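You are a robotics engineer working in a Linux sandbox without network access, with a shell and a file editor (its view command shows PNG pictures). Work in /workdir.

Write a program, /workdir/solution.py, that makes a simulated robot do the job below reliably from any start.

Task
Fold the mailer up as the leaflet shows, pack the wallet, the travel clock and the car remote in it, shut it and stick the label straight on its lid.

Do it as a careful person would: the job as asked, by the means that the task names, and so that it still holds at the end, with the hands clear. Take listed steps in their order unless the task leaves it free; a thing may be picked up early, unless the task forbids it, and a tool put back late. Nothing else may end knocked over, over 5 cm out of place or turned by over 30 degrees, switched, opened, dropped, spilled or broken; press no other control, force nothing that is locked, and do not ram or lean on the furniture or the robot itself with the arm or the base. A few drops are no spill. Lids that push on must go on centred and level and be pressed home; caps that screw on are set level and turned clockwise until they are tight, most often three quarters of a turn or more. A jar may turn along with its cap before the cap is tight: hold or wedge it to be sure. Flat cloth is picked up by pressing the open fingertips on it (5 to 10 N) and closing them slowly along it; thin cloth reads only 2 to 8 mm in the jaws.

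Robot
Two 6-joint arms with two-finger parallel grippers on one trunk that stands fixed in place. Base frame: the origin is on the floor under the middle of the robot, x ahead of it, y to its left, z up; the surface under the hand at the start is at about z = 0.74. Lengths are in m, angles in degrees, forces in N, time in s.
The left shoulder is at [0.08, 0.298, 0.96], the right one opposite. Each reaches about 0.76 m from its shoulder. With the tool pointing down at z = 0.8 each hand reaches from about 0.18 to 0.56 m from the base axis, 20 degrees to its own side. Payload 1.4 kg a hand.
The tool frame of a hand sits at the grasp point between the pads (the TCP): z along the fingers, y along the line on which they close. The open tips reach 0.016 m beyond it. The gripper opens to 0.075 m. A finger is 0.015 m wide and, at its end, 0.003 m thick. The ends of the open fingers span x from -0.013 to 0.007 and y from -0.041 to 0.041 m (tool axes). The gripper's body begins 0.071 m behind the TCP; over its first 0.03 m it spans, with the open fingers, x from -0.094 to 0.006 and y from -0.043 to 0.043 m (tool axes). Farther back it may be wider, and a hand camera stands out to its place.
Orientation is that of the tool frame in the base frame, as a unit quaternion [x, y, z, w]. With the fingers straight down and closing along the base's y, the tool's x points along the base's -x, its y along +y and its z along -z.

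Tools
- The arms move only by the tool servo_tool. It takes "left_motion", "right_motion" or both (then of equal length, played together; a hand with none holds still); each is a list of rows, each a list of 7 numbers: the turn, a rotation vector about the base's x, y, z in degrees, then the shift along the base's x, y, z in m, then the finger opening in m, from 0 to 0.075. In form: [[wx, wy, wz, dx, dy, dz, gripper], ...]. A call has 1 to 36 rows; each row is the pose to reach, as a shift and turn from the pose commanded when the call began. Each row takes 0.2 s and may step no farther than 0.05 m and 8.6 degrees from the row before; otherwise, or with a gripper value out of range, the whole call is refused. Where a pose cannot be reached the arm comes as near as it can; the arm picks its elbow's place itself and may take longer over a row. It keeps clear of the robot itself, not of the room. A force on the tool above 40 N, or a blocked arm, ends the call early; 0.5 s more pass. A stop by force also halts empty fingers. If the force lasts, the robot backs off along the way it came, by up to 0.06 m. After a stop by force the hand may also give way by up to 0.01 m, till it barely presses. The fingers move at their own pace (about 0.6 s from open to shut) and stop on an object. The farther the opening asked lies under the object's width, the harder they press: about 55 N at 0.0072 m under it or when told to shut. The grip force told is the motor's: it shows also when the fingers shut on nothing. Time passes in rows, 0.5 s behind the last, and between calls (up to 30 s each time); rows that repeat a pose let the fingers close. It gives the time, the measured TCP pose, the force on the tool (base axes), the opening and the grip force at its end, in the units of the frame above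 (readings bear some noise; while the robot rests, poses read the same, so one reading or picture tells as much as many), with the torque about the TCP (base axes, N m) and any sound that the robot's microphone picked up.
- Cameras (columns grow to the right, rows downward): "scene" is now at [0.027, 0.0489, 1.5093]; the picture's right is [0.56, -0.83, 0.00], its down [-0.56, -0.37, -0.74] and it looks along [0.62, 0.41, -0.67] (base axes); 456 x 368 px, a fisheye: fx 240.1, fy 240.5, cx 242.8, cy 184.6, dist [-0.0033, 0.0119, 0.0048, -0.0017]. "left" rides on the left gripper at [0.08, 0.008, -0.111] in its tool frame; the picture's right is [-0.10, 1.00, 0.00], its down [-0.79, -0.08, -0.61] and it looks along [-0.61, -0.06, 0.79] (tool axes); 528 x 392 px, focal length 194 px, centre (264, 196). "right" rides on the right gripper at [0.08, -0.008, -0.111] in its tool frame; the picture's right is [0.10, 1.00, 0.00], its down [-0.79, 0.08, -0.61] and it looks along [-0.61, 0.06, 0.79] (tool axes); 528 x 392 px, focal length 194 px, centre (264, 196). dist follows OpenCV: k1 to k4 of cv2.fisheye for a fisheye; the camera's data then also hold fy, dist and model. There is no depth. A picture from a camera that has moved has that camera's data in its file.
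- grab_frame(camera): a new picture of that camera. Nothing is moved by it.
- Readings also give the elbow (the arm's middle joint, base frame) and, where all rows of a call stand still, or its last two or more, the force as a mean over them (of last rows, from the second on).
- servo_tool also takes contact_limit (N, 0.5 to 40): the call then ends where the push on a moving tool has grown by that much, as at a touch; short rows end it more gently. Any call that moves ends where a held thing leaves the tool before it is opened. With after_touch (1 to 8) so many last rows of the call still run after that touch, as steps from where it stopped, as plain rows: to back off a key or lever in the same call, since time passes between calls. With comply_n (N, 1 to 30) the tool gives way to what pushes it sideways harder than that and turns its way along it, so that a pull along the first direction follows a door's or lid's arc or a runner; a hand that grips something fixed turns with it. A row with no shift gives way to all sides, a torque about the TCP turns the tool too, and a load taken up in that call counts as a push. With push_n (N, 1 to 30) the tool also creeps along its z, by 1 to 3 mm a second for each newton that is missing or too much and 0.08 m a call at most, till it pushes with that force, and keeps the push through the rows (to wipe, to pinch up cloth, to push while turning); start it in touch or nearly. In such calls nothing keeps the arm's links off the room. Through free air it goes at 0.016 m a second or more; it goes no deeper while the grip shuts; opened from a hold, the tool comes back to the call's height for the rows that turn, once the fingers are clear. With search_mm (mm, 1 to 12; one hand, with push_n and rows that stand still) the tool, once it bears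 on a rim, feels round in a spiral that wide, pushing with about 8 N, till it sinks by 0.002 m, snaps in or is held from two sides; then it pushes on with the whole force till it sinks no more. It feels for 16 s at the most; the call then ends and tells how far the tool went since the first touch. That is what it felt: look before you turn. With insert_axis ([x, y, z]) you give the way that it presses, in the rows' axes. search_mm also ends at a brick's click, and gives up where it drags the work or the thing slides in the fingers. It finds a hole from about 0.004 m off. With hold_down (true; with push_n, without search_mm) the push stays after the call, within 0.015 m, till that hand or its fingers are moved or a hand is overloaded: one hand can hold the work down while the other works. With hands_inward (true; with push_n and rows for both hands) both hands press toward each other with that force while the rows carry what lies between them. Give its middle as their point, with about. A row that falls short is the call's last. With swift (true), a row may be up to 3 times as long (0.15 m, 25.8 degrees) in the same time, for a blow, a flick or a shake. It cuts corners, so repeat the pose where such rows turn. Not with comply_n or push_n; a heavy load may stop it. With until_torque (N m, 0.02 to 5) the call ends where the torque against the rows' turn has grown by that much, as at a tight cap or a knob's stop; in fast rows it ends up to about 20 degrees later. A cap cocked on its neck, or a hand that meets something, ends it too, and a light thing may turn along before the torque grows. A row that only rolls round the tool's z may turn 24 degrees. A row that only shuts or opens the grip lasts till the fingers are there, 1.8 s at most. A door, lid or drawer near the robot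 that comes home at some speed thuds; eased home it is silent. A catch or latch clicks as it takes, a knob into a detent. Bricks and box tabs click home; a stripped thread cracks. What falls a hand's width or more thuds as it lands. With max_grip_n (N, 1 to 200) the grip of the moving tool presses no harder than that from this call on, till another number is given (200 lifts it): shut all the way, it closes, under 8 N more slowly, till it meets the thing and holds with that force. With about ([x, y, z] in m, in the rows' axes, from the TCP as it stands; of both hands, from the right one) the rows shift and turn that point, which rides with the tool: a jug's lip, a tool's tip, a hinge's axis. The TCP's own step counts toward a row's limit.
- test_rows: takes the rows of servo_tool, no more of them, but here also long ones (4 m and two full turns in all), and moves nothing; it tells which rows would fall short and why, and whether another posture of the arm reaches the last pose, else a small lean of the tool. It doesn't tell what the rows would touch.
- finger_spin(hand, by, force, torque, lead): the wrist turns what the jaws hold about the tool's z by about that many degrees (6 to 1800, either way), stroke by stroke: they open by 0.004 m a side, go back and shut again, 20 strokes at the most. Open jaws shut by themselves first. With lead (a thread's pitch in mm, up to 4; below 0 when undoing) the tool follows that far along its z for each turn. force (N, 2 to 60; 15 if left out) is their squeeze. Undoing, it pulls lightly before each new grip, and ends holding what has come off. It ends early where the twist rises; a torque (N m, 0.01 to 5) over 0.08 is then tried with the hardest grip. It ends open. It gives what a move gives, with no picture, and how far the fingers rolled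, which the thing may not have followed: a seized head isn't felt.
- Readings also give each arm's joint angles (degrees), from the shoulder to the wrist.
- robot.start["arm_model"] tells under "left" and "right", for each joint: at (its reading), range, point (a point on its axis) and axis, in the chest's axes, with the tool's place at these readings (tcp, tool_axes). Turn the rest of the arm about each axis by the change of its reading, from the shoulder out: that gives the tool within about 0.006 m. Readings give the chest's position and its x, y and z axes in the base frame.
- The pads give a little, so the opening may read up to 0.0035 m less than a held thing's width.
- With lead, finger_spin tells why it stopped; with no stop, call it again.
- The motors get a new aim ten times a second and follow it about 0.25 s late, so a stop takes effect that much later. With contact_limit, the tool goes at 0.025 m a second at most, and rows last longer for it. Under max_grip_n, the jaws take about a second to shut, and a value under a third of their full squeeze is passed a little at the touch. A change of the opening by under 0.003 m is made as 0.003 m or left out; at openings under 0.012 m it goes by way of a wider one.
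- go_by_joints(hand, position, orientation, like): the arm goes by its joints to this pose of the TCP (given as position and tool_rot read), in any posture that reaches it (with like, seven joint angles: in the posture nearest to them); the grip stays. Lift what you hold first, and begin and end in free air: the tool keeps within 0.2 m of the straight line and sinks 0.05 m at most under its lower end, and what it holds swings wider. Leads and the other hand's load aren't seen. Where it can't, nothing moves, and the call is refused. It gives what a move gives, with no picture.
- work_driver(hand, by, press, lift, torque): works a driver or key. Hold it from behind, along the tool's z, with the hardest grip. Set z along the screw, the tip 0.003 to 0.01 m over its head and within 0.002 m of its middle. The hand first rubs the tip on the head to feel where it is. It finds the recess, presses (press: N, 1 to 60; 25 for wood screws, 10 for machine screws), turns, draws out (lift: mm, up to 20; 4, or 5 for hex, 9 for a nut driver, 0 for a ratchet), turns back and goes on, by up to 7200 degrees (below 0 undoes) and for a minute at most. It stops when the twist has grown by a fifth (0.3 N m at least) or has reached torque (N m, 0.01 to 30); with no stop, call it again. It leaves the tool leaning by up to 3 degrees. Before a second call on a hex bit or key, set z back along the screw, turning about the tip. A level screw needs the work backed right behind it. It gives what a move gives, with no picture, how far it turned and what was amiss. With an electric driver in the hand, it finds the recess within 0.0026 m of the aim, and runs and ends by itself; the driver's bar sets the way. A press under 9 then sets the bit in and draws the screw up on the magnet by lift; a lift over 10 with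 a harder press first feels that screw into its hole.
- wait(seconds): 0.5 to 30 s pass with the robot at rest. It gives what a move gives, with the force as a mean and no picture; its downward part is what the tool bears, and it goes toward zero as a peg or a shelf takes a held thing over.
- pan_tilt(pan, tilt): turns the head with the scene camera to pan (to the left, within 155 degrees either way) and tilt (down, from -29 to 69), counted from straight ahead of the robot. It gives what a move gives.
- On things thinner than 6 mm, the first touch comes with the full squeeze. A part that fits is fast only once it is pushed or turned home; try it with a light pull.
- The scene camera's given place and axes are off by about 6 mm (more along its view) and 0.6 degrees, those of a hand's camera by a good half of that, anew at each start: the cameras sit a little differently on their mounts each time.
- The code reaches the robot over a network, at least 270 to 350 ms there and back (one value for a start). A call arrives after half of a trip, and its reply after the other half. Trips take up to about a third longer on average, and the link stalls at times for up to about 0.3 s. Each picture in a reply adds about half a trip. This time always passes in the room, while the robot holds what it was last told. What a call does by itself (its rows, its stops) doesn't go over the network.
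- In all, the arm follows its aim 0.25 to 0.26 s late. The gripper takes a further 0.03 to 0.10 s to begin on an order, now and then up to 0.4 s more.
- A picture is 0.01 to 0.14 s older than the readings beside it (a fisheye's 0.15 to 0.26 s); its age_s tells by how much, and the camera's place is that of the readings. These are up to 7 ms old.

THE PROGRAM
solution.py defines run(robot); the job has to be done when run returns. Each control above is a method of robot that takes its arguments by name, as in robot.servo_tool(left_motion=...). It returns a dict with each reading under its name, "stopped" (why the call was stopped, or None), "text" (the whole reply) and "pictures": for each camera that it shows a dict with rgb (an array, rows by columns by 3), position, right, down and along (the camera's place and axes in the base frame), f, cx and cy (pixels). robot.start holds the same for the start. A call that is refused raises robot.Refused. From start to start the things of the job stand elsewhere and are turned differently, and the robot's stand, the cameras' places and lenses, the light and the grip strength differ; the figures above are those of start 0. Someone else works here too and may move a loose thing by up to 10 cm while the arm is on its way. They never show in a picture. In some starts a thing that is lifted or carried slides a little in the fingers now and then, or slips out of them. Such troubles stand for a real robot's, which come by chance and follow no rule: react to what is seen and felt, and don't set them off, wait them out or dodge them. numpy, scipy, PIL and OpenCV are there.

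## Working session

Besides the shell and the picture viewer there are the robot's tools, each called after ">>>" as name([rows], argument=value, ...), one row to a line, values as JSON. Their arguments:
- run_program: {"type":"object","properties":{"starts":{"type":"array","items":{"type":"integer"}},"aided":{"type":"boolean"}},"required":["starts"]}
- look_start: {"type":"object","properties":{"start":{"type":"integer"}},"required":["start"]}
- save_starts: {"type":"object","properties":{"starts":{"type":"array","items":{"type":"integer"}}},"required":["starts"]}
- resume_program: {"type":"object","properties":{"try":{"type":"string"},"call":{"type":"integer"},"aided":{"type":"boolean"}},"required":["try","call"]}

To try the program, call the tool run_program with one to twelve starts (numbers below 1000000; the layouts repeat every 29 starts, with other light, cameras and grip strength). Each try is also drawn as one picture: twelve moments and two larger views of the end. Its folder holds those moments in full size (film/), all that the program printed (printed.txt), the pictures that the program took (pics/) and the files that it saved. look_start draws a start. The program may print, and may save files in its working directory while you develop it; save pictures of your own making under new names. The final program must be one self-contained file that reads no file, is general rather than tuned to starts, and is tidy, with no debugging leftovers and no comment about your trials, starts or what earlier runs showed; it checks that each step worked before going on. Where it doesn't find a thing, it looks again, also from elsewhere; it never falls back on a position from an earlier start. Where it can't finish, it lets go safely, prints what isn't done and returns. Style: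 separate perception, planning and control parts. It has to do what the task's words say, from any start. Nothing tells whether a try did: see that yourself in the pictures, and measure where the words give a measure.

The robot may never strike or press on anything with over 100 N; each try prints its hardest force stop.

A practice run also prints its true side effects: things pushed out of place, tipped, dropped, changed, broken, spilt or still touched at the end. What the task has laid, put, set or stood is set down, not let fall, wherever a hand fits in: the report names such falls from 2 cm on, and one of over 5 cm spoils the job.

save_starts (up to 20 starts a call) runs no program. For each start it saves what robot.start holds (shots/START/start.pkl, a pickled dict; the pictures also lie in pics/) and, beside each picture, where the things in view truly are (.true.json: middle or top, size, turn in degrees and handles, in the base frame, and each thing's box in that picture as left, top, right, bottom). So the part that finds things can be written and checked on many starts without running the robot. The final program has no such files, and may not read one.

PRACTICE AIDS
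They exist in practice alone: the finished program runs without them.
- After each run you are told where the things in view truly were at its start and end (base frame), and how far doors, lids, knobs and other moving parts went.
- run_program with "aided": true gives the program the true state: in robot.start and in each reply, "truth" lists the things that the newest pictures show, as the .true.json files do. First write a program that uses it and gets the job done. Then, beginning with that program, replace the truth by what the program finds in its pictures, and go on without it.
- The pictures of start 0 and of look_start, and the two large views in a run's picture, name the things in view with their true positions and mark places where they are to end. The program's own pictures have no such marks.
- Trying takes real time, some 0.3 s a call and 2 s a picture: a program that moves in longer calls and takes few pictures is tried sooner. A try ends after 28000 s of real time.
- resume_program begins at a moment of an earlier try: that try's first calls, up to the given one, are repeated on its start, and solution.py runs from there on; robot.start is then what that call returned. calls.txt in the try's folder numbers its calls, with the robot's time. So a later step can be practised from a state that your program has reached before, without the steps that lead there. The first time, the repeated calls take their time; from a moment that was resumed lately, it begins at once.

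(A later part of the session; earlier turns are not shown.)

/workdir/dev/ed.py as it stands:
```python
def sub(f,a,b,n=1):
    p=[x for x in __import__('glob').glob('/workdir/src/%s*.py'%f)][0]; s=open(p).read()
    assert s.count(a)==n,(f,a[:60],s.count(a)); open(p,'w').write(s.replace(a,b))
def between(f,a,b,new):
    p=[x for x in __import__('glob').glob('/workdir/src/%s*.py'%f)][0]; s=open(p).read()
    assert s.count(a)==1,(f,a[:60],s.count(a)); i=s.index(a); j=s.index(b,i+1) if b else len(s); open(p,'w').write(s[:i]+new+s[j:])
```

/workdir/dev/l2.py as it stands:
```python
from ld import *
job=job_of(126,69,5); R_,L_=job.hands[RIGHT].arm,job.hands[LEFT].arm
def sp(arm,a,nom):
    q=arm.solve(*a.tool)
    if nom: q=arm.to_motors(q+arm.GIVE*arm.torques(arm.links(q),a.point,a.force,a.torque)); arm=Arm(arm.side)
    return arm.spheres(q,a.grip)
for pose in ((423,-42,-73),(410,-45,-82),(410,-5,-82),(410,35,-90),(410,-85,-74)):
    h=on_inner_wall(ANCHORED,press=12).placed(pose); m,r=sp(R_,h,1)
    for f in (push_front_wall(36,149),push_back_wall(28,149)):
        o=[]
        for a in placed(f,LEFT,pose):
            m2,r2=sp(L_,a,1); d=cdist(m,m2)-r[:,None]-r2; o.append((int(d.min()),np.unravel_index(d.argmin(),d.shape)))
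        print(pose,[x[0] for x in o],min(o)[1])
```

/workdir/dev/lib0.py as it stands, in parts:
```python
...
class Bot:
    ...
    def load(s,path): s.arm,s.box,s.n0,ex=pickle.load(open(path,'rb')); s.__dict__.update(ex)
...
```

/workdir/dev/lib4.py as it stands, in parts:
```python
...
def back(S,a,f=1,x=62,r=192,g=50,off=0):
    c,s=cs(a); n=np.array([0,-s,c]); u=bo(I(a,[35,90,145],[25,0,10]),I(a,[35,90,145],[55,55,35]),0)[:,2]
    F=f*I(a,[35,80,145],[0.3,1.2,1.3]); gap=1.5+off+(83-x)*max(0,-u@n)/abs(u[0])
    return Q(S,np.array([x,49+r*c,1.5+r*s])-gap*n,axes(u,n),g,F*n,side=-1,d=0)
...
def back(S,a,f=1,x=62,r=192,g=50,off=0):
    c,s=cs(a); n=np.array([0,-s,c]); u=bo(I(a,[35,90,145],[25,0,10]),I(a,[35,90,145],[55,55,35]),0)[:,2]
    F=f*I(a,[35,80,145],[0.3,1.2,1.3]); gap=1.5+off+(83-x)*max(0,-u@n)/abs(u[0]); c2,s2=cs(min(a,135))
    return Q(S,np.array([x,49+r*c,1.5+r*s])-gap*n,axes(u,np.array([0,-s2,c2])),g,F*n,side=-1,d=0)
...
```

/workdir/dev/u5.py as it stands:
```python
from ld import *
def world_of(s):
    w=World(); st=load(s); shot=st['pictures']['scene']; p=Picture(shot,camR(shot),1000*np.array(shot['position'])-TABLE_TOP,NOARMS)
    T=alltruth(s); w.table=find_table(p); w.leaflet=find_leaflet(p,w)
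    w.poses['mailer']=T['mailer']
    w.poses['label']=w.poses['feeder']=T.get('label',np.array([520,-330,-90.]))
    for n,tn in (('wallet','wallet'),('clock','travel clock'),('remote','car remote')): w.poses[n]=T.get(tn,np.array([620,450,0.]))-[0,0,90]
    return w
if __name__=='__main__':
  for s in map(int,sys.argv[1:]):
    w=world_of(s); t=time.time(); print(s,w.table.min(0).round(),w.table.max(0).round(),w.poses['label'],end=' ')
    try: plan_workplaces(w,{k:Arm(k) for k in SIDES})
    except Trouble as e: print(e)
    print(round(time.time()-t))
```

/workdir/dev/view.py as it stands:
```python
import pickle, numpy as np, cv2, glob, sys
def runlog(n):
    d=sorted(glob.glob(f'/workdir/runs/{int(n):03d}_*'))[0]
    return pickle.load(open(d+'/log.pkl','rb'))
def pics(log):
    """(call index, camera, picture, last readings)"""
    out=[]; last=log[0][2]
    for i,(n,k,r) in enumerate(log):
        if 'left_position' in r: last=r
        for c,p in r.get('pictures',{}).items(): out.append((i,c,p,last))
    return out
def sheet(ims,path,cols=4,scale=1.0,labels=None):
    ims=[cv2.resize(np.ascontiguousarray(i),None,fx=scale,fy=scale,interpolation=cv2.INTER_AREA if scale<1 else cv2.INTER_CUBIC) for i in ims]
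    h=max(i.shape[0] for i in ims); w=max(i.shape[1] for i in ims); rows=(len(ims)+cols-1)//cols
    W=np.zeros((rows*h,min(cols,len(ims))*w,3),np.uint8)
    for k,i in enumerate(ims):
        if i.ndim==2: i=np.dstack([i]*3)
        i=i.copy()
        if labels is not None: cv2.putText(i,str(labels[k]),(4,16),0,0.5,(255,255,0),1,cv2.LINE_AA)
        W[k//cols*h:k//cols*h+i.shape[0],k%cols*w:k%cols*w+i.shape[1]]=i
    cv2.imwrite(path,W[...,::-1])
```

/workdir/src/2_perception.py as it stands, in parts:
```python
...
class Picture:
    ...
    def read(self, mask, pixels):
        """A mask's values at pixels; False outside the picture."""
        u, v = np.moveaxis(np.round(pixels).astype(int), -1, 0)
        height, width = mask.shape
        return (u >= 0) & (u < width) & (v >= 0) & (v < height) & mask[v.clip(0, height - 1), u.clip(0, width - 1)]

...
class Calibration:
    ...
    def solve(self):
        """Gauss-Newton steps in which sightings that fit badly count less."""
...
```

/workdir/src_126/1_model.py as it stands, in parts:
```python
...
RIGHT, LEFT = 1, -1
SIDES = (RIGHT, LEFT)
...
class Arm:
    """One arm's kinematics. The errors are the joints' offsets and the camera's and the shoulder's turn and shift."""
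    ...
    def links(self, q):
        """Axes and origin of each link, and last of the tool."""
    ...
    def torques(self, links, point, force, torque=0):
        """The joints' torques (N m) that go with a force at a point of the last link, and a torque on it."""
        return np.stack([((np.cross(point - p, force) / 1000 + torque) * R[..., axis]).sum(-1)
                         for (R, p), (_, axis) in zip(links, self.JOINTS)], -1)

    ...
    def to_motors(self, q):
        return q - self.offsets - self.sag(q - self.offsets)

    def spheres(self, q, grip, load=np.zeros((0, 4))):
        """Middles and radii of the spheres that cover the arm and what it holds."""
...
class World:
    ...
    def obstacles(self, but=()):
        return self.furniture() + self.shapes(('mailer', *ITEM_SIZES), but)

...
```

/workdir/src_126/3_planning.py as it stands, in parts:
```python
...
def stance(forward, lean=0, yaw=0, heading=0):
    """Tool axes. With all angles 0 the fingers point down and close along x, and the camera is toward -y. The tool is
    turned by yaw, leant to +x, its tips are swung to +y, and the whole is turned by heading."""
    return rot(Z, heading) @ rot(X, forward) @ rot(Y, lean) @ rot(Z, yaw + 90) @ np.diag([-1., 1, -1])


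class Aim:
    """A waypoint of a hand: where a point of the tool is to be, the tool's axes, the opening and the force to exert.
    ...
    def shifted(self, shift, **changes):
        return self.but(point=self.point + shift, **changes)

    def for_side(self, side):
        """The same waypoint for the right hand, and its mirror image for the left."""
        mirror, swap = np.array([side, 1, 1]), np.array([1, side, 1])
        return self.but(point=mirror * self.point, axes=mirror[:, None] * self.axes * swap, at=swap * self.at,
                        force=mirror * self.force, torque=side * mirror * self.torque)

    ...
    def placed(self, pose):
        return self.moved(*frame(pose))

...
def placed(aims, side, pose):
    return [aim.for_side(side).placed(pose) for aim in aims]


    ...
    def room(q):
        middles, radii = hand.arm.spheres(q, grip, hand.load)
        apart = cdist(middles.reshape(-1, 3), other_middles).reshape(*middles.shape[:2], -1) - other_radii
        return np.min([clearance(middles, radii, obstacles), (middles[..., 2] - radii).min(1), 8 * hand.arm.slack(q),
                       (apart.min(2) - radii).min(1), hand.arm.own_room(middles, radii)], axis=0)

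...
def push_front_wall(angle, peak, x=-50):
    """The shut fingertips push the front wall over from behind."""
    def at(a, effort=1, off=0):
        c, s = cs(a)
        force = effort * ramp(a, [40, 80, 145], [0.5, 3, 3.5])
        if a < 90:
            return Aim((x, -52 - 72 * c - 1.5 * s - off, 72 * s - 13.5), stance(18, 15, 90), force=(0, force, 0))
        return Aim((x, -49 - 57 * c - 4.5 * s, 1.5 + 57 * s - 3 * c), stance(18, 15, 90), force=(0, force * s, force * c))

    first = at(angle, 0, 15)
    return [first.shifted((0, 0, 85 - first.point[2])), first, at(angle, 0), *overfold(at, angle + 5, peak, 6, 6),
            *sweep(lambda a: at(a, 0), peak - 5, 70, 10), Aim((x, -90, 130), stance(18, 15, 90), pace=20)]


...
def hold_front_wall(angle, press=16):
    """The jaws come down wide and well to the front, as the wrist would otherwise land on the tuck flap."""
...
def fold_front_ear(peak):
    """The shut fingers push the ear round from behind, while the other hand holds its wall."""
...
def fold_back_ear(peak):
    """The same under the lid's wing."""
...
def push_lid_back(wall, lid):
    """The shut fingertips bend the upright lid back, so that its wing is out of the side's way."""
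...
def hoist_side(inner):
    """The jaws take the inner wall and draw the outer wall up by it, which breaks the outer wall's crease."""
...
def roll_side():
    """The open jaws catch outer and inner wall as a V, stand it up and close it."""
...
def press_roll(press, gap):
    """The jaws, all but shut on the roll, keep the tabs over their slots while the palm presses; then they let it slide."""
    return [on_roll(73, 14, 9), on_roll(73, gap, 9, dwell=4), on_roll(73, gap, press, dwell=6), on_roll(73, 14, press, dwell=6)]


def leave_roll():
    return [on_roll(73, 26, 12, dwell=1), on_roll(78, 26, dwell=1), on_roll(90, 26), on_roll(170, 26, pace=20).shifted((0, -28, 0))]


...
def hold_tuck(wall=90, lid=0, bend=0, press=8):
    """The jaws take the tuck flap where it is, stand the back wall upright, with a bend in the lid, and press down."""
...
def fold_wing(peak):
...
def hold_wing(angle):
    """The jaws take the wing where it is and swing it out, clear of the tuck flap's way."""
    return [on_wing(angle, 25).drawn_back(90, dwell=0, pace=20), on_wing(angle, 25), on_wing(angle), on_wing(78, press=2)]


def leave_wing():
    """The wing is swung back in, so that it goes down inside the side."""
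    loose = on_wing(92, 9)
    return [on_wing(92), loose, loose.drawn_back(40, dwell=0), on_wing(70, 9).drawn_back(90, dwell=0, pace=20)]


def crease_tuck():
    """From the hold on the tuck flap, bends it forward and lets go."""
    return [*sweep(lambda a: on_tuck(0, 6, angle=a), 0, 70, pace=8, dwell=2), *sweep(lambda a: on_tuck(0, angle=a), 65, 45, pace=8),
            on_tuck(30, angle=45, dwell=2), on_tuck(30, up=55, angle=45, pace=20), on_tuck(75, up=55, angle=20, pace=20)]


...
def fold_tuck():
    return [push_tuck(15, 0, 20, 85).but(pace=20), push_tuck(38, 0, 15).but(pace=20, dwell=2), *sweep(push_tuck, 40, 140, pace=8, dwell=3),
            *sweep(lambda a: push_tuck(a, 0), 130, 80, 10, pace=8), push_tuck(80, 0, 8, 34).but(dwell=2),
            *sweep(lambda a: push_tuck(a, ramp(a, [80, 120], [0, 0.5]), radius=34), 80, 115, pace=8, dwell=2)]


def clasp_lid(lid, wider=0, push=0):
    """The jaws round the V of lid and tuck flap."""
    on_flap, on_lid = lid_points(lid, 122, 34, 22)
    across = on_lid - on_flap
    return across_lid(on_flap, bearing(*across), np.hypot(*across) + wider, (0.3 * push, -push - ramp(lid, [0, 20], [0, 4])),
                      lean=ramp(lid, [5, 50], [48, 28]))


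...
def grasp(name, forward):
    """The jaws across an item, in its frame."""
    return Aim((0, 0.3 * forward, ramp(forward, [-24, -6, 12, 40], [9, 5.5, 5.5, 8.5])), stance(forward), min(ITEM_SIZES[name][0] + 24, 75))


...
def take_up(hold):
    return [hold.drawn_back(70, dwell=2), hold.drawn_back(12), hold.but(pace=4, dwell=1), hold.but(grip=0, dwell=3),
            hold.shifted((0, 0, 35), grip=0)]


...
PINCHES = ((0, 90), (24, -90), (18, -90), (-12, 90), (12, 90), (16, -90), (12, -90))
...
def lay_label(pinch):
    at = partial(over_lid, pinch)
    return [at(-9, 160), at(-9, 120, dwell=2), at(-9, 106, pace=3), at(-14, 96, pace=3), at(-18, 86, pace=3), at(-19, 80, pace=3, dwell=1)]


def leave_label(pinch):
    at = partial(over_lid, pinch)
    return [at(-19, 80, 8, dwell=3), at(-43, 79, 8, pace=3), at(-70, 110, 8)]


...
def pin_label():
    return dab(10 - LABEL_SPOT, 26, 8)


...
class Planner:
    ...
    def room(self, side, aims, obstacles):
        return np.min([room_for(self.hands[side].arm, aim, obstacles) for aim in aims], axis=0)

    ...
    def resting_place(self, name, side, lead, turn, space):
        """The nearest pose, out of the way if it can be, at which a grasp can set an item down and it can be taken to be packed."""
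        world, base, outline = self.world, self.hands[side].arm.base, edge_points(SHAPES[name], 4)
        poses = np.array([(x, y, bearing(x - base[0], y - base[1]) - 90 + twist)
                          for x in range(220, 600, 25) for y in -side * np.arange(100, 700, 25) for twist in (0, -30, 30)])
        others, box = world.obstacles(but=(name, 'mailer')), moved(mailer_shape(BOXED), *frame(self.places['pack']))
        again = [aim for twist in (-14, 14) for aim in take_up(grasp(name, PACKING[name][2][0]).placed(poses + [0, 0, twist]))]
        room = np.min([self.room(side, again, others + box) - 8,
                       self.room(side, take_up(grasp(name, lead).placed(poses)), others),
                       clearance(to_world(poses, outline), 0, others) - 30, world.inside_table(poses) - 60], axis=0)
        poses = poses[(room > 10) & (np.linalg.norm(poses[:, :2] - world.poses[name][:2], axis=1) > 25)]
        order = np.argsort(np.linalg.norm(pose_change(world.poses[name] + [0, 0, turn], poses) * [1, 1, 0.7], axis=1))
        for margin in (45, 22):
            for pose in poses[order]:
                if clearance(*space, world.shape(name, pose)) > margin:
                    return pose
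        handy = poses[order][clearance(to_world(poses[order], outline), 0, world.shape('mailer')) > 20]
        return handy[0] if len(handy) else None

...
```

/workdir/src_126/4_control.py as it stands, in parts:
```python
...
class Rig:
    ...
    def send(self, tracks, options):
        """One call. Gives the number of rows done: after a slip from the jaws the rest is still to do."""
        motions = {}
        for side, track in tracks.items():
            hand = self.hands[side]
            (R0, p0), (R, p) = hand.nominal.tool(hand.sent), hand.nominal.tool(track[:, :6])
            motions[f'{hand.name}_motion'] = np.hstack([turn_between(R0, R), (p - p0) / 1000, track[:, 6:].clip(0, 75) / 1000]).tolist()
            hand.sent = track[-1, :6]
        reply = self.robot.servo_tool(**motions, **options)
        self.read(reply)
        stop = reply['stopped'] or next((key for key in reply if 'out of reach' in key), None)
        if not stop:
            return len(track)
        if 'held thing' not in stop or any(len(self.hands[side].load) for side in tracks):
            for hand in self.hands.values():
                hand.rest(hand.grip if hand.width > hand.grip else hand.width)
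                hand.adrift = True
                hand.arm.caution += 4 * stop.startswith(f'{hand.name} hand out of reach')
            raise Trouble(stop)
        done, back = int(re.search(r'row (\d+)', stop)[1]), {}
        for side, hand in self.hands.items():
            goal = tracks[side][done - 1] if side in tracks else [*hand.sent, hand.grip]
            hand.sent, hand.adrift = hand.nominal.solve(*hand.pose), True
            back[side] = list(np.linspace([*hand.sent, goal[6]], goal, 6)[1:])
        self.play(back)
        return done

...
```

```bash
cd /workdir/dev; cat mock.py; grep -h "would meet" ../runs/1[12]*/dev.txt | cut -c1-200
```

```text
from ld import *
from u5 import world_of
import traceback,os
def surveyed(s):
    w=world_of(s); f=f'/workdir/dev/worlds/{s}.pkl'
    if os.path.exists(f):
        w.table,lf=pickle.load(open(f,'rb')); w.leaflet=[(Solid(o,0,270,50),R,t) for o,R,t in lf]
    else: w.leaflet=[]
    return w
class Fake:
    class Refused(Exception): pass
    def __init__(s,st):
        s.start={k:v for k,v in st.items() if k!='pictures'}; s.H={k:Hand(k) for k in SIDES}; s.t=0; s.job=None; s.n=0; s.worst={}
        for h in s.H.values(): h.read(st); h.g=75; h.obj=0
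    def reply(s):
        r={'stopped':None}
        for k,h in s.H.items():
            R,p=h.pose; q=h.nominal.solve(R,p); r[h.name+'_tool_rot']=Rotation.from_matrix(R).as_quat(); r[h.name+'_position']=(p+TABLE_TOP)/1000
            r[h.name+'_joint angles']=np.insert(q*[k,1,1,1,k,k]+[0,0,0,0,90,0],2,0); r[h.name+'_width']=max(h.g,h.obj)/1000
        s.n+=1; return r
    def note(s,key,v):
        key=(s.stage,key); s.worst[key]=min(s.worst.get(key,1e9),v)
    def servo_tool(s,**k):
        n=len(next(iter(k.values()))); s.t+=0.2*n+0.9; B={}
        for side,h in s.H.items():
            m=np.array(k.get(h.name+'_motion',[[0]*6+[h.g/1000]]*n)); R=rotation(m[:,:3])@h.pose[0]; p=h.pose[1]+1000*m[:,3:6]
            q=h.nominal.solve(R,p); a=s.job.hands[side].arm; s.note('slack',h.nominal.slack(q).min()); qq=a.from_motors(q)
            B[side]=[a.spheres(x,1000*g) for x,g in zip(qq,m[:,6])]; h.pose=R[-1],p[-1]; h.g=1000*m[-1,6]
            if h.name+'_motion' in k and 'label' in s.job.poses:
                M=np.array([b[0] for b in B[side]]); [s.note(f'F{i}{h.name[0]}',clearance(M,B[side][0][1],[o]).min()) for i,o in enumerate(s.job.world.furniture())]
        s.note('arms',min((cdist(a[0],b[0])-a[1][:,None]-b[1]).min() for a,b in zip(B[1],B[-1])))
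        return s.reply()
    def go_by_joints(s,**k): s.t+=1; return s.reply()
    def pan_tilt(s,**k): s.t+=1; return s.reply()
    def wait(s,**k): s.t+=1; return s.reply()
NOISE=float(os.environ.get('NOISE',0))
EXPECT={'inner':47,'ear':85,'wing':84,'outer':35,'lid':90}
def dry(start,upto=99):
    r=Fake(load(start)); r.stage='init'; job=r.job=Job(r); w=surveyed(start); job.world.table=w.table; job.world.leaflet=w.leaflet; job.poses.update(w.poses); E=job.eyes; ev=[]
    job.survey=job.park; E.calibrate=lambda c:True; E.notice_shift=lambda:0; E.pictures=lambda *c:[None]*len(c); E.find_feeder=lambda p:job.poses['label']; rng=np.random.default_rng(start); E.find_item=lambda n,p:job.poses[n]+rng.uniform(-1,1,3)*[4,4,10]*NOISE
    def close_up(n,side,*a):
        if n!='label' and r.H[side].g>5: r.H[side].obj=ITEM_SIZES[n][0]
        return n!='label' or r.H[side].g>5
    E.close_up=close_up; E.sees_in_box=lambda n:bool(np.linalg.norm(r.last_drop-job.poses['mailer'][:2])<60); E.find_stuck_label=lambda g:g; r.last_drop=np.zeros(2)
    carry=job.carry
    def c2(n,side,aims): carry(n,side,aims); r.H[side].obj=0; r.last_drop=aims[2].point[:2]; ev.append(f'{n[:3]}>{aims[1].point[:2].round()}')
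    job.carry=c2
    for fn in ('raking','drag_stroke'):
        def mk(f,fn):
            def g(*a): ev.append(fn[:4]); return f(*a)
            return g
        setattr(job.planner,fn,mk(getattr(job.planner,fn),fn))
    def track(p,scans,least):
        r.t+=1.5
        for n in scans: job.folds[n]=EXPECT.get(n.split()[-1]) or (35 if job.folds[n]<20 else 82)
        if job.folds['lid']<0: job.folds['lid']=-2
        return True
    E.track_mailer=track
    go=job.go_on
    def g2(pl):
        go(pl)
        if any(a.force[2]<-28 for v in pl.values() for a in v): job.rig.clicks+=1
    job.go_on=g2; T=[]
    for title,f in job.steps()[:upto]:
        r.stage=title; t0=time.process_time()
        try: f()
        except Exception as e:
            print(start,'FAIL',title,repr(e)); 
            if not isinstance(e,Trouble): traceback.print_exc()
            break
        T.append(f'{r.t:.0f}/{time.process_time()-t0:.0f}')
    print(start,*T,'calls',r.n,*ev); print('   ',job.planner.pinch,{k:tuple(map(int,v)) for k,v in job.planner.places.items() if (v!=USUAL_PLACE).any()},{f'{a[:14]}:{b}':round(float(v)) for (a,b),v in r.worst.items() if v<{'slack':1,'arms':6}.get(b,4)})
    return job
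if __name__=='__main__':
    for s in map(int,sys.argv[1:]): dry(s)
453  1293    NOTE right hand out of reach, approached as far as the arm can row 13 (row 13: the arm would meet the other arm; short by 0.005 m and 3.0 degrees)
174   489    NOTE left hand out of reach, approached as far as the arm can row 5 (row 5: the arm would meet the robot's body; short by 0.006 m and 1.0 degrees)
176   498    NOTE left hand out of reach, approached as far as the arm can row 1 (row 1: the arm would meet the robot's body; short by 0.003 m and 1.0 degrees)
 72   149    NOTE left hand out of reach, approached as far as the arm can row 12 (row 12: the arm would meet the robot's body; short by 0.009 m and 1.0 degrees)
 81   168    NOTE left hand out of reach, approached as far as the arm can row 12 (row 12: the arm would meet the robot's body; short by 0.012 m and 2.0 degrees)
 90   186    NOTE left hand out of reach, approached as far as the arm can row 12 (row 12: the arm would meet the robot's body; short by 0.01 m and 1.0 degrees)
 99   205    NOTE left hand out of reach, approached as far as the arm can row 12 (row 12: the arm would meet the robot's body; short by 0.01 m and 2.0 degrees)
116   245    NOTE left hand out of reach, approached as far as the arm can row 12 (row 12: the arm would meet the robot's body; short by 0.012 m and 2.0 degrees)
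184   515    NOTE left hand out of reach, approached as far as the arm can row 17 (row 17: the arm would meet the other arm; short by 0.011 m and 0.0 degrees)
185   518    NOTE left hand out of reach, approached as far as the arm can row 10 (row 10: the arm would meet the other arm; short by 0.012 m and 0.0 degrees)
```

```bash
cd /workdir/dev; grep -l "453  1293    NOTE right hand out" ../runs/*/dev.txt | while read f; do echo $f; grep -B5 -A5 "453  1293    NOTE right" $f | cut -c1-200; grep places $f; done; cat > l3.py <<'E'
from ld import *
A={s:Arm(s,np.r_[np.zeros(13),-0.75,np.zeros(4)]) for s in SIDES}
def sp(side,a,pose):
    arm=A[side]; a=a.for_side(side).placed(pose); q=arm.solve(*a.tool)
    q=arm.to_motors(q+arm.GIVE*arm.torques(arm.links(q),a.point,a.force,a.torque)); return Arm(side).spheres(q,a.grip)
def apart(side,hold,aims,pose):
    m,r=sp(-side,hold,pose); o=[]
    for i,a in enumerate(aims):
        m2,r2=sp(side,a,pose); d=cdist(m,m2)-r[:,None]-r2; o.append((int(d.min()),i,*map(int,np.unravel_index(d.argmin(),d.shape))))
    return min(o)
def show(title,side,hold,aims,poses): print(f'{title:22}',*[f'{apart(side,hold,aims,p)}'.replace(' ','').ljust(16) for p in poses])
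P=[(380,35,-82),(380,75,-74),(380,-5,-74),(380,15,-90),(380,135,-90),(410,35,-90)]; print(P)
for t,m in dict(fe=fold_front_ear(146),be=fold_back_ear(150),lid=push_lid_back(87,5),hoist=hoist_side(47),roll=roll_side()+press_roll(33,9)+leave_roll()).items(): show('front '+t,RIGHT,hold_front_wall(90)[-1],m,P)
for t,m in dict(be=fold_back_ear(150),roll=press_roll(33,9)+leave_roll()).items(): show('tuck '+t,RIGHT,hold_tuck(78,5,9)[-1],m,P)
show('front release',LEFT,press_roll(33,9)[0],hold_front_wall(90),P); show('tuck take',LEFT,press_roll(33,9)[0],hold_tuck(78,5),P)
P=[(410,35,-90),(410,-45,-90),(425,-25,-82),(410,75,-98),(410,135,-90),(410,35,-80),(410,35,-100)]; print(P)
for s in SIDES: show('wing',s,hold_tuck()[-1],fold_wing(160),P)
show('hold wing',LEFT,hold_tuck()[-1],hold_wing(87),P)
show('tuck',RIGHT,hold_wing(87)[-1],crease_tuck()+fold_tuck()+[clasp_lid(0,w,w/14) for w in (36,0)],P)
show('leave wing',LEFT,clasp_lid(0),leave_wing(),P)
for pinch in PINCHES:
    show(f'pin {pinch}',LEFT,lay_label(pinch)[-1],pin_label(),P); show('leave',RIGHT,pin_label()[-1],leave_label(pinch),P)
E
python l3.py
```

```text
../runs/110_start11/dev.txt
425  1196 look ['right wing'] [414. -21. -96.] moved [1. 2. 1.] true rw=90 rt=84 ri=95 | est li=3 ba=87 fr=90 | err [ 0.1 -0.6 -0.5]  sh 0.72 0.2s 
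432  1220    trim [-4.2] > [0.4] F 3.0>1.0 rw=90 lw=166 fr=90 ba=90 > rw=90 lw=160 fr=90 ba=90
440  1238 look ['left wing'] [413. -21. -97.] moved [-1.  1. -1.] true rw=90 lw=93 rt=84 ri=95 | est ba=88 fr=90 | err [0.8 0.3 0.3]  sh 0.70 0.2s 
440  1238 == 12 shut the lid
450  1282    trim [-2.8 12.4] > [ 0.3 -2.6] F 2.3>1.2 rw=90 lw=118 rt=84 tu=28 fr=90 ba=90 > rw=90 lw=118 rt=84 tu=28 fr=90 ba=90
453  1293    NOTE right hand out of reach, approached as far as the arm can row 13 (row 13: the arm would meet the other arm; short by 0.005 m and 3.0 degrees)
453  1293    INTERRUPTED right hand out of reach, approached as far as the arm can
453  1293 > back_off
462  1310 look ['lid'] [ 332.   -0. -169.] moved [-82.  21. -72.] true rw=90 lw=92 li=7 tu=28 fr=90 ba=91 | est  | err [ 0.7  0.  -0.2] li=5 tu=-28 sh 0.72 0.4s 
462  1310 FAIL shut the lid: Trouble('the lid panel does not stay folded') 
462  1310 > back_off
[(380, 35, -82), (380, 75, -74), (380, -5, -74), (380, 15, -90), (380, 135, -90), (410, 35, -90)]
front fe               (79,31,51,41)    (80,31,51,41)    (81,31,51,41)    (77,31,51,41)    (72,31,51,41)    (73,31,51,41)   
front be               (16,31,35,36)    (15,31,35,36)    (14,31,18,36)    (13,31,35,36)    (0,31,35,36)     (13,31,35,36)   
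front lid              (21,2,18,51)     (19,2,18,51)     (14,1,18,51)     (25,2,18,51)     (45,2,18,51)     (31,2,18,51)    
front hoist            (60,23,18,24)    (57,23,18,24)    (54,23,18,24)    (66,23,18,24)    (46,23,13,18)    (70,23,18,24)   
front roll             (43,25,18,18)    (45,24,18,18)    (51,14,18,49)    (42,19,21,48)    (30,18,21,48)    (40,19,21,48)   
tuck be                (73,31,53,36)    (74,31,53,36)    (78,31,53,36)    (71,31,53,36)    (71,31,53,36)    (71,31,53,36)   
tuck roll              (67,6,62,18)     (73,6,62,18)     (85,6,62,18)     (58,6,62,18)     (49,6,62,18)     (58,6,62,18)    
front release          (37,1,18,18)     (40,1,18,18)     (42,1,21,51)     (34,2,18,21)     (17,1,18,21)     (33,2,18,21)    
tuck take              (96,4,18,62)     (102,3,18,52)    (105,4,18,62)    (92,3,18,52)     (86,3,18,52)     (93,3,18,52)    
[(410, 35, -90), (410, -45, -90), (425, -25, -82), (410, 75, -98), (410, 135, -90), (410, 35, -80), (410, 35, -100)]
wing                   (98,34,52,41)    (100,34,52,41)   (102,34,52,41)   (96,34,52,41)    (97,34,52,41)    (101,34,52,41)   (96,34,52,41)   
wing                   (100,34,41,52)   (98,34,41,52)    (96,34,41,52)    (104,34,41,52)   (102,34,41,52)   (97,34,41,52)    (103,34,41,52)  
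hold wing              (93,1,51,19)     (93,1,51,19)     (93,1,51,19)     (93,1,51,19)     (92,1,51,19)     (93,1,51,19)     (94,1,51,19)    
tuck                   (47,34,19,51)    (47,36,19,51)    (47,36,19,51)    (46,35,19,51)    (45,34,19,51)    (47,35,19,51)    (47,34,19,51)   
leave wing             (35,0,51,19)     (35,0,51,19)     (35,0,51,19)     (36,0,51,19)     (36,0,51,19)     (36,0,51,19)     (35,0,51,19)    
pin (0, 90)            (20,2,58,25)     (19,2,58,25)     (19,2,58,25)     (18,2,52,55)     (18,2,52,55)     (20,2,58,25)     (19,2,52,55)    
leave                  (14,0,25,58)     (13,0,25,58)     (13,0,22,55)     (14,0,25,55)     (15,0,25,55)     (14,0,25,58)     (13,0,25,55)    
pin (24, -90)          (21,2,41,55)     (22,2,41,58)     (22,2,41,58)     (19,2,41,55)     (19,2,41,55)     (24,2,41,58)     (20,2,41,55)    
leave                  (16,0,58,41)     (16,0,58,41)     (17,0,58,41)     (17,0,58,41)     (16,0,55,41)     (17,0,58,41)     (16,0,58,41)    
pin (18, -90)          (21,2,41,55)     (21,2,41,58)     (22,2,41,58)     (19,2,41,55)     (19,2,41,55)     (23,2,41,58)     (19,2,41,55)    
leave                  (16,0,58,41)     (15,0,58,41)     (16,0,58,41)     (16,0,58,41)     (16,0,55,41)     (17,0,58,41)     (16,0,58,41)    
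pin (-12, 90)          (10,2,61,28)     (9,2,61,28)      (9,2,61,28)      (11,2,58,28)     (11,2,58,28)     (9,2,61,28)      (10,2,58,28)    
leave                  (5,0,28,58)      (6,0,28,58)      (6,0,25,58)      (5,0,28,58)      (6,0,28,58)      (5,0,28,61)      (5,0,28,58)     
pin (12, 90)           (21,2,52,55)     (21,2,52,58)     (21,2,52,58)     (19,2,52,55)     (19,2,52,55)     (23,2,52,55)     (19,2,52,55)    
leave                  (16,0,58,52)     (15,0,58,52)     (15,0,22,55)     (16,0,55,52)     (16,0,55,52)     (17,0,58,52)     (16,0,58,52)    
pin (16, -90)          (21,2,41,55)     (21,2,41,58)     (22,2,41,58)     (19,2,41,55)     (19,2,41,55)     (23,2,41,58)     (19,2,41,55)    
leave                  (16,0,58,41)     (15,0,58,41)     (16,0,58,41)     (16,0,58,41)     (16,0,55,41)     (17,0,58,41)     (16,0,58,41)    
pin (12, -90)          (20,2,41,55)     (21,2,41,58)     (21,2,41,58)     (19,2,41,55)     (19,2,41,55)     (23,2,41,55)     (19,2,41,55)    
leave                  (16,0,58,41)     (15,0,58,41)     (16,0,58,41)     (16,0,55,41)     (16,0,55,41)     (17,0,58,41)     (16,0,58,41)    
```

```bash
cd /workdir; cat > /tmp/e.py <<'E'
exec(open('/workdir/dev/ed.py').read())
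sub(3,"self.room(side, take_up(grasp(name, lead).placed(poses)), others),","self.room(side, take_up(grasp(name, lead).placed(poses)), world.obstacles(but=(name,))),")
sub(4,"back[side] = list(np.linspace([*hand.sent, goal[6]], goal, 6)[1:])","count = 6 + int(np.abs(goal[:6] - hand.sent).max())\n            back[side] = list(np.linspace([*hand.sent, goal[6]], goal, count)[1:])")
sub(3,"first.shifted((0, 0, 85 - first.point[2]))","first.shifted((35, 0, 85 - first.point[2]))")
sub(3,"Aim((x, -90, 130), stance(18, 15, 90), pace=20)","Aim((x + 35, -90, 130), stance(18, 15, 90), pace=20)")
E
python /tmp/e.py; cd dev; python l2.py | cut -c1-200 | sed -n '1p;3p;9p'; (NOISE=1 python mock.py $(seq 0 2 28) > /tmp/m0.txt 2>&1 & NOISE=1 python mock.py $(seq 1 2 27) > /tmp/m1.txt 2>&1 & wait); cat /tmp/m0.txt /tmp/m1.txt | grep -E "^[0-9]" | sed -E 's/ [0-9]+\/[0-9]+//g' | cut -c1-200
```

```text
(423, -42, -73) [34, 38, 47, 48, 49, 49, 48, 49, 50, 53, 50, 48, 46, 45, 45, 45, 45, 45, 46, 47, 49, 50, 51, 51, 49, 48, 48, 46, 44, 43, 45, 45, 47, 52, 49, 39] (np.int64(3), np.int64(18))
(410, -45, -82) [77, 74, 84, 83, 82, 82, 82, 82, 83, 78, 74, 71, 68, 66, 66, 65, 64, 64, 63, 60, 58, 56, 53, 51, 50, 48, 49, 53, 58, 62, 65, 67, 70, 76, 81, 79] (np.int64(30), np.int64(51))
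(410, -85, -74) [16, 30, 40, 39, 39, 40, 41, 44, 48, 50, 52, 51, 49, 47, 47, 47, 46, 46, 47, 48, 49, 52, 52, 50, 49, 47, 49, 46, 45, 45, 47, 48, 51, 50, 45, 22] (np.int64(3), np.int64(18))
0 calls 302 rem>[ 395. -375.] drag drag rem>[432.  -3.] clo>[432.  63.] wal>[425.  29.]
2 calls 298 drag rem>[ 295. -550.] rem>[432. -23.] clo>[432.  43.] wal>[425.  15.]
4 calls 284 raki rem>[ 475. -297.] rem>[432.  -3.] clo>[432.  63.] wal>[425.  29.]
6 calls 309 wal>[376. 500.] rem>[ 401. -300.] drag drag drag rem>[432.  -3.] clo>[432.  63.] wal>[425.  29.]
8 calls 301 wal>[476. 452.] drag drag drag rem>[432.  -3.] clo>[432.  63.] wal>[425.  29.]
10 calls 302 raki rem>[ 551. -227.] clo>[426. 373.] wal>[576. 275.] drag rem>[432.  -3.] clo>[432.  63.] wal>[425.  29.]
12 calls 314 raki clo>[501. 626.] raki rem>[ 428. -296.] wal>[501. 525.] drag rem>[432.  -3.] clo>[432.  63.] wal>[425.  29.]
14 calls 287 wal>[349. 379.] drag rem>[432.  -3.] clo>[432.  63.] wal>[425.  29.]
16 calls 298 raki rem>[ 454. -300.] drag rem>[432.  -3.] clo>[432.  63.] wal>[578. 459.] wal>[425.  29.]
18 calls 301 drag raki rem>[ 401. -424.] rem>[432.  -3.] clo>[432.  63.] wal>[425.  29.]
20 calls 310 raki clo>[557. 498.] wal>[426. 525.] rem>[ 401. -325.] drag rem>[432.  -3.] clo>[432.  63.] wal>[425.  29.]
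22 calls 286 drag rem>[ 398. -300.] rem>[432.  -3.] clo>[432.  63.] wal>[425.  32.]
24 calls 300 raki clo>[600. 404.] raki rem>[ 475. -297.] drag rem>[432.  -3.] clo>[432.  63.] wal>[425.  29.]
26 calls 292 wal>[373. 480.] rem>[ 401. -300.] drag rem>[432.  -3.] clo>[432.  63.] wal>[425.  29.]
28 calls 293 rem>[ 425. -297.] wal>[578. 321.] drag rem>[432.  -3.] clo>[432.  63.] wal>[425.  29.]
1 calls 312 wal>[349. 379.] clo>[500. 379.] drag rem>[ 445. -275.] rem>[432.  -3.] clo>[522. 377.] clo>[432.  63.] wal>[425.  29.]
3 calls 306 wal>[363. 426.] drag rem>[ 400. -303.] rem>[432.  -3.] clo>[395. 300.] clo>[432.  63.] wal>[425.  29.]
5 calls 306 drag wal>[349. 379.] rem>[ 551. -249.] rem>[432.  -3.] clo>[550. 348.] clo>[432.  63.] wal>[425.  29.]
7 calls 304 rem>[ 400. -297.] drag rem>[432.  -3.] clo>[432.  63.] wal>[268. 518.] wal>[425.  29.]
9 calls 285 rem>[ 551. -227.] drag rem>[432.  -3.] clo>[432.  63.] wal>[425.  29.]
11 calls 299 clo>[401. 373.] rem>[ 575. -278.] drag rem>[432. -23.] clo>[432.  43.] wal>[425.   9.]
13 calls 298 raki clo>[600. 379.] raki rem>[ 404. -326.] drag rem>[432.  -3.] clo>[432.  63.] wal>[425.  29.]
15 calls 313 raki rem>[ 367. -373.] wal>[445. 400.] drag rem>[432.  -3.] clo>[346. 478.] clo>[432.  63.] wal>[425.  29.]
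17 calls 294 wal>[501. 373.] drag rem>[432.  -3.] clo>[432.  63.] wal>[425.  29.]
19 calls 279 raki rem>[ 401. -176.] rem>[432.  -3.] clo>[432.  63.] wal>[425.  29.]
21 calls 286 rem>[ 425. -297.] drag rem>[432.  -3.] clo>[432.  63.] wal>[425.  29.]
23 calls 290 drag rem>[555. 332.] rem>[432.  -3.] clo>[432.  63.] wal>[425.  29.]
25 calls 294 rem>[ 348. -455.] drag drag rem>[432.  -3.] clo>[432.  63.] wal>[425.  29.]
27 calls 299 raki clo>[574. 454.] raki rem>[ 480. -294.] drag rem>[432.  -3.] clo>[432.  63.] wal>[425.  29.]
```

```bash
cd /workdir; cat src/[0-9]*.py > /tmp/all.py; python -m pyflakes /tmp/all.py 2>&1 | head; python - <<'E'
import ast,re,collections
src=open('/tmp/all.py').read(); t=ast.parse(src)
words=collections.Counter(re.findall(r'[A-Za-z_]\w*',src))
for n in ast.walk(t):
    if isinstance(n,(ast.FunctionDef,ast.ClassDef)) and words[n.name]<2: print('unused def',n.name)
    if isinstance(n,ast.FunctionDef):
        names={x.id for x in ast.walk(n) if isinstance(x,ast.Name)}
        for a in n.args.args:
            if a.arg not in names and a.arg not in('self','_'): print('unused arg',n.name,a.arg)
    if isinstance(n,ast.Assign):
        for g in n.targets:
            for x in ast.walk(g):
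                k=x.id if isinstance(x,ast.Name) else x.attr if isinstance(x,ast.Attribute) else None
                if k and words[k]<2: print('unused name',k)
# default args never passed
calls=collections.defaultdict(list)
for n in ast.walk(t):
    if isinstance(n,ast.Call):
        k=n.func.id if isinstance(n.func,ast.Name) else getattr(n.func,'attr',None); calls[k].append(n)
for n in ast.walk(t):
    if isinstance(n,ast.FunctionDef) and n.args.defaults and n.name not in('at','__init__'):
        A=[a.arg for a in n.args.args if a.arg!='self']
        for a in A[len(A)-len(n.args.defaults):]:
            i=A.index(a)
            if not any(len(c.args)>i or any(isinstance(x,ast.Starred) for x in c.args) or any(k.arg in(a,None) for k in c.keywords) for c in calls[n.name]): print('default never passed',n.name,a)
print(sum(len(l)>120 for l in src.splitlines()),'long lines')
E
grep -n "torque" src/*.py | cut -c1-150; for d in runs/126_*; do grep -E " end " $d/dev.txt | cut -c10-170; done
```

```text
python3.13: No module named pyflakes
unused def run
default never passed wrap period
default never passed push_front_wall x
default never passed behind_panel inward
default never passed press_lid_home press
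default never passed over_lid grip
default never passed landmarks spacing
default never passed fit_mailer spread
default never passed trim tolerance
82 long lines
src/1_model.py:167:    def torques(self, links, point, force, torque=0):
src/1_model.py:168:        """The joints' torques (N m) that go with a force at a point of the last link, and a torque on it."""
src/1_model.py:169:        return np.stack([((np.cross(point - p, force) / 1000 + torque) * R[..., axis]).sum(-1)
src/1_model.py:177:        return self.SAG * sum(self.torques(links, middle, (0, 0, -weight)) * (np.arange(6) <= j + 1)
src/3_planning.py:21:    def __init__(self, point, axes, grip=0, force=(0, 0, 0), finger=0, edge=0, depth=0, torque=(0, 0, 0), pace=10, dwell=0):
src/3_planning.py:23:        self.force, self.torque = np.array(force, float), np.array(torque, float)
src/3_planning.py:39:                        force=mirror * self.force, torque=side * mirror * self.torque)
src/3_planning.py:43:                        torque=apply(R, self.torque))
src/3_planning.py:96:    pushed = q + arm.GIVE * arm.torques(arm.links(q), aim.point, aim.force, aim.torque)
src/4_control.py:62:    def steps(self, q, grip, torques=0):
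src/4_control.py:64:        rows, give = [], Arm.GIVE * torques
src/4_control.py:74:        effort = np.r_[aim.force - self.aim.force, 10 * (aim.torque - self.aim.torque)]
src/4_control.py:82:        point, force, torque = (a + share * (b - a) for a, b in ((p0 + R0 @ aim.at, aim.point), (self.aim.force, aim.force),
src/4_control.py:83:                                                                 (self.aim.torque, aim.torque)))
src/4_control.py:85:        rows = self.steps(q, aim.grip, self.arm.torques(self.arm.links(q), point, force, torque))
src/4_control.py:223:            levers = hand.arm.torques(hand.arm.links(hand.q), hand.aim.point, directions)
 end ro=90 rt=90 ri=90 lo=90 lt=90 fr=89 li=89 ba=91 li=91 tu=88 [15.9 -1.4 72. ] -1 tilt 2 [0.81, 0.814]
 end rt=90 ri=89 ro=90 fr=89 lo=90 lt=90 li=90 ba=91 li=91 tu=88 [15.9 -1.8 72. ] 0 tilt 3 [0.81, 0.814]
 end tu=88 li=91 ba=91 lo=90 lt=90 li=89 fr=89 ro=90 rt=89 ri=90 [17.9 -2.9 72. ] -1 tilt 3 [0.81, 0.814]
 end fr=89 ro=90 lo=90 rt=90 lt=90 ba=91 ri=90 li=91 tu=88 li=90 [15. -0. 72.] 0 tilt 3 [0.81, 0.814]
 end fr=89 ro=90 rt=90 ri=89 lo=90 ba=91 li=91 tu=88 lt=90 li=90 [16.  -1.3 72. ] 0 tilt 2 [0.81, 0.814]
 end rt=81 ro=90 ri=98 fr=89 ba=91 lo=90 lt=90 li=89 li=91 tu=88 [13.9 -2.  72. ] 1 tilt 3 [0.81, 0.814]
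 end fr=89 lo=90 lt=90 li=89 ri=90 ba=91 ro=90 rt=90 li=91 tu=88 [15.9 -2.1 72. ] 0 tilt 3 [0.81, 0.814]
 end ri=89 rt=90 ro=90 fr=89 lo=90 lt=90 li=89 ba=91 li=91 tu=88 [14.   0.5 72. ] 0 tilt 3 [0.81, 0.814]
 end lo=90 lt=90 li=90 ba=91 li=91 fr=89 tu=88 ri=90 ro=90 rt=90 [13.9 -1.7 72. ] 0 tilt 2 [0.811, 0.814]
 end lt=90 li=90 lo=90 fr=89 ri=90 ba=91 ro=90 rt=90 li=91 tu=88 [18.  -0.3 72. ] -1 tilt 3 [0.81, 0.814]
 end li=90 lt=90 lo=90 ri=90 fr=89 ro=90 rt=89 ba=91 li=91 tu=88 [18.   0.7 72. ] -1 tilt 2 [0.811, 0.814]
 end ri=90 li=90 rt=90 lt=90 ro=90 ba=91 fr=89 li=91 lo=90 tu=88 [14. -1. 72.] 1 tilt 2 [0.81, 0.814]
```

```bash
cd /workdir; cat dev/wrap.py; cat dev/ed.py; python -c "import black" ; python -c "import autopep8"; python -c "import yapf"
```

```text
"""dev harness: logs calls, keeps pictures and truth on disk, checkpoints"""
import pickle, os, time, traceback, gzip
import numpy as np
class Rec:
    def __init__(s,robot):
        s.r=robot; s.start=robot.start; s.Refused=robot.Refused; s.n=0; s.f=open('log.bin','wb'); s.truth={}; s.time=0; s.log=print; s.put('start',{},robot.start)
    def put(s,n,k,r):
        s.time=r.get('time_s',s.time)
        if 'left_position' in r: s.last=r
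        for t in r.get('truth',[]): s.truth[t['name']]=dict(t,at=s.n)
        for a in r:
            if 'leant' in a or 'out of reach' in a or a=='heard': s.log('   NOTE',a,r[a])
        if r.get('stopped'): s.log('   STOP',r['stopped'][:110])
        pickle.dump((s.n,n,k,{a:b for a,b in r.items() if a not in('text','arm_model')}),s.f); s.f.flush()
    def mark(s,tag,data): pickle.dump((s.n,'mark',tag,data),s.f); s.f.flush()
    def __getattr__(s,n):
        if n.startswith('__'): raise AttributeError(n)
        f=getattr(s.r,n)
        def g(**k):
            r=f(**k); s.n+=1; s.put(n,k,r); return r
        return g
def read(path):
    out=[]
    with open(path,'rb') as f:
        while True:
            try: out.append(pickle.load(f))
            except (EOFError,pickle.UnpicklingError): return out
def sub(f,a,b,n=1):
    p=[x for x in __import__('glob').glob('/workdir/src/%s*.py'%f)][0]; s=open(p).read()
    assert s.count(a)==n,(f,a[:60],s.count(a)); open(p,'w').write(s.replace(a,b))
def between(f,a,b,new):
    p=[x for x in __import__('glob').glob('/workdir/src/%s*.py'%f)][0]; s=open(p).read()
    assert s.count(a)==1,(f,a[:60],s.count(a)); i=s.index(a); j=s.index(b,i+1) if b else len(s); open(p,'w').write(s[:i]+new+s[j:])Traceback (most recent call last):
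  File "<string>", line 1, in <module>
    import black
ModuleNotFoundError: No module named 'black'
Traceback (most recent call last):
  File "<string>", line 1, in <module>
    import autopep8
ModuleNotFoundError: No module named 'autopep8'
Traceback (most recent call last):
  File "<string>", line 1, in <module>
    import yapf
ModuleNotFoundError: No module named 'yapf'
```

```bash
cd /workdir; ls; ls v | head -40; ls runs/126_start61 | grep -v pkl; ls notes* 2>/dev/null; python - <<'E'
import json,glob
f=sorted(glob.glob('/workdir/shots/0/pics/*scene*.true.json')+glob.glob('/workdir/shots/0/*scene*.true.json'))
print(f)
for t in json.load(open(f[0])) if f else []:
    if isinstance(t,dict) and not t['name'].startswith('mailer '): print(t)
E
```

```text
__pycache__
dev
pics
runs
shots
solution.py
src
src_118
src_124
src_126
start0
v
a.png
all0.png
all1.png
all2.png
b.png
comp.png
s0_left.png
s0_right.png
s0_scene.png
calls.txt
dev.txt
film
film.png
log.bin
pics
printed.txt
solution.py
['/workdir/shots/0/pics/000_scene.true.json']
```

```bash
cd /workdir; python - <<'E'
import json
d=json.load(open('/workdir/shots/0/pics/000_scene.true.json'))
print(type(d), list(d)[:10] if isinstance(d,dict) else len(d))
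for t in (d['things'] if isinstance(d,dict) and 'things' in d else list(d.values())[0]):
    if not t['name'].startswith('mailer '): print(t)
E
ls runs | head -20; ls pics | head; ls runs/126_start61/film
```

```text
<class 'dict'> ['time_s', 'things']
{'name': 'mailer', 'centre': [0.415, 0.146, 0.741], 'size': [0.196, 0.098, 0.003], 'yaw': 22.0, 'tilt': 0, 'foot_top_z': [0.74, 0.743], 'box': [260, 250, 296, 305]}
{'name': 'wallet', 'centre': [0.37, 0.535, 0.748], 'size': [0.092, 0.056, 0.016], 'yaw': -57.0, 'tilt': 0, 'foot_top_z': [0.74, 0.756], 'box': [176, 228, 200, 241]}
{'name': 'travel clock', 'centre': [0.541, 0.518, 0.748], 'size': [0.072, 0.05, 0.016], 'yaw': -55.0, 'tilt': 0, 'foot_top_z': [0.74, 0.756], 'box': [208, 205, 219, 215]}
{'name': 'car remote', 'centre': [0.407, -0.11, 0.748], 'size': [0.078, 0.034, 0.016], 'yaw': 50.0, 'tilt': 0, 'foot_top_z': [0.74, 0.756], 'box': [334, 297, 355, 321]}
{'name': 'label', 'centre': [0.441, -0.235, 0.815], 'size': [0.062, 0.07, 0.0], 'yaw': -90.0, 'tilt': 0, 'foot_top_z': [0.815, 0.816], 'box': [373, 291, 398, 324]}
{'name': 'label feeder', 'centre': [0.489, -0.235, 0.777], 'size': [0.12, 0.118, 0.075], 'yaw': -90.0, 'tilt': 0, 'foot_top_z': [0.74, 0.815], 'box': [358, 270, 409, 328]}
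003_start2
004_start11
005_start11
006_start11
007_start11
008_start11
009_start11
010_start11
010_start12
011_start11
012_start11
013_start11
014_start11
015_start11
016_start11
017_start11
018_start11
019_start11
020_start11
021_start11
00_0s.png
01_591s.png
02_1082s.png
03_1205s.png
04_1318s.png
05_1375s.png
06_1421s.png
07_1510s.png
08_1590s.png
09_1674s.png
10_1835s.png
11_1904s.png
```

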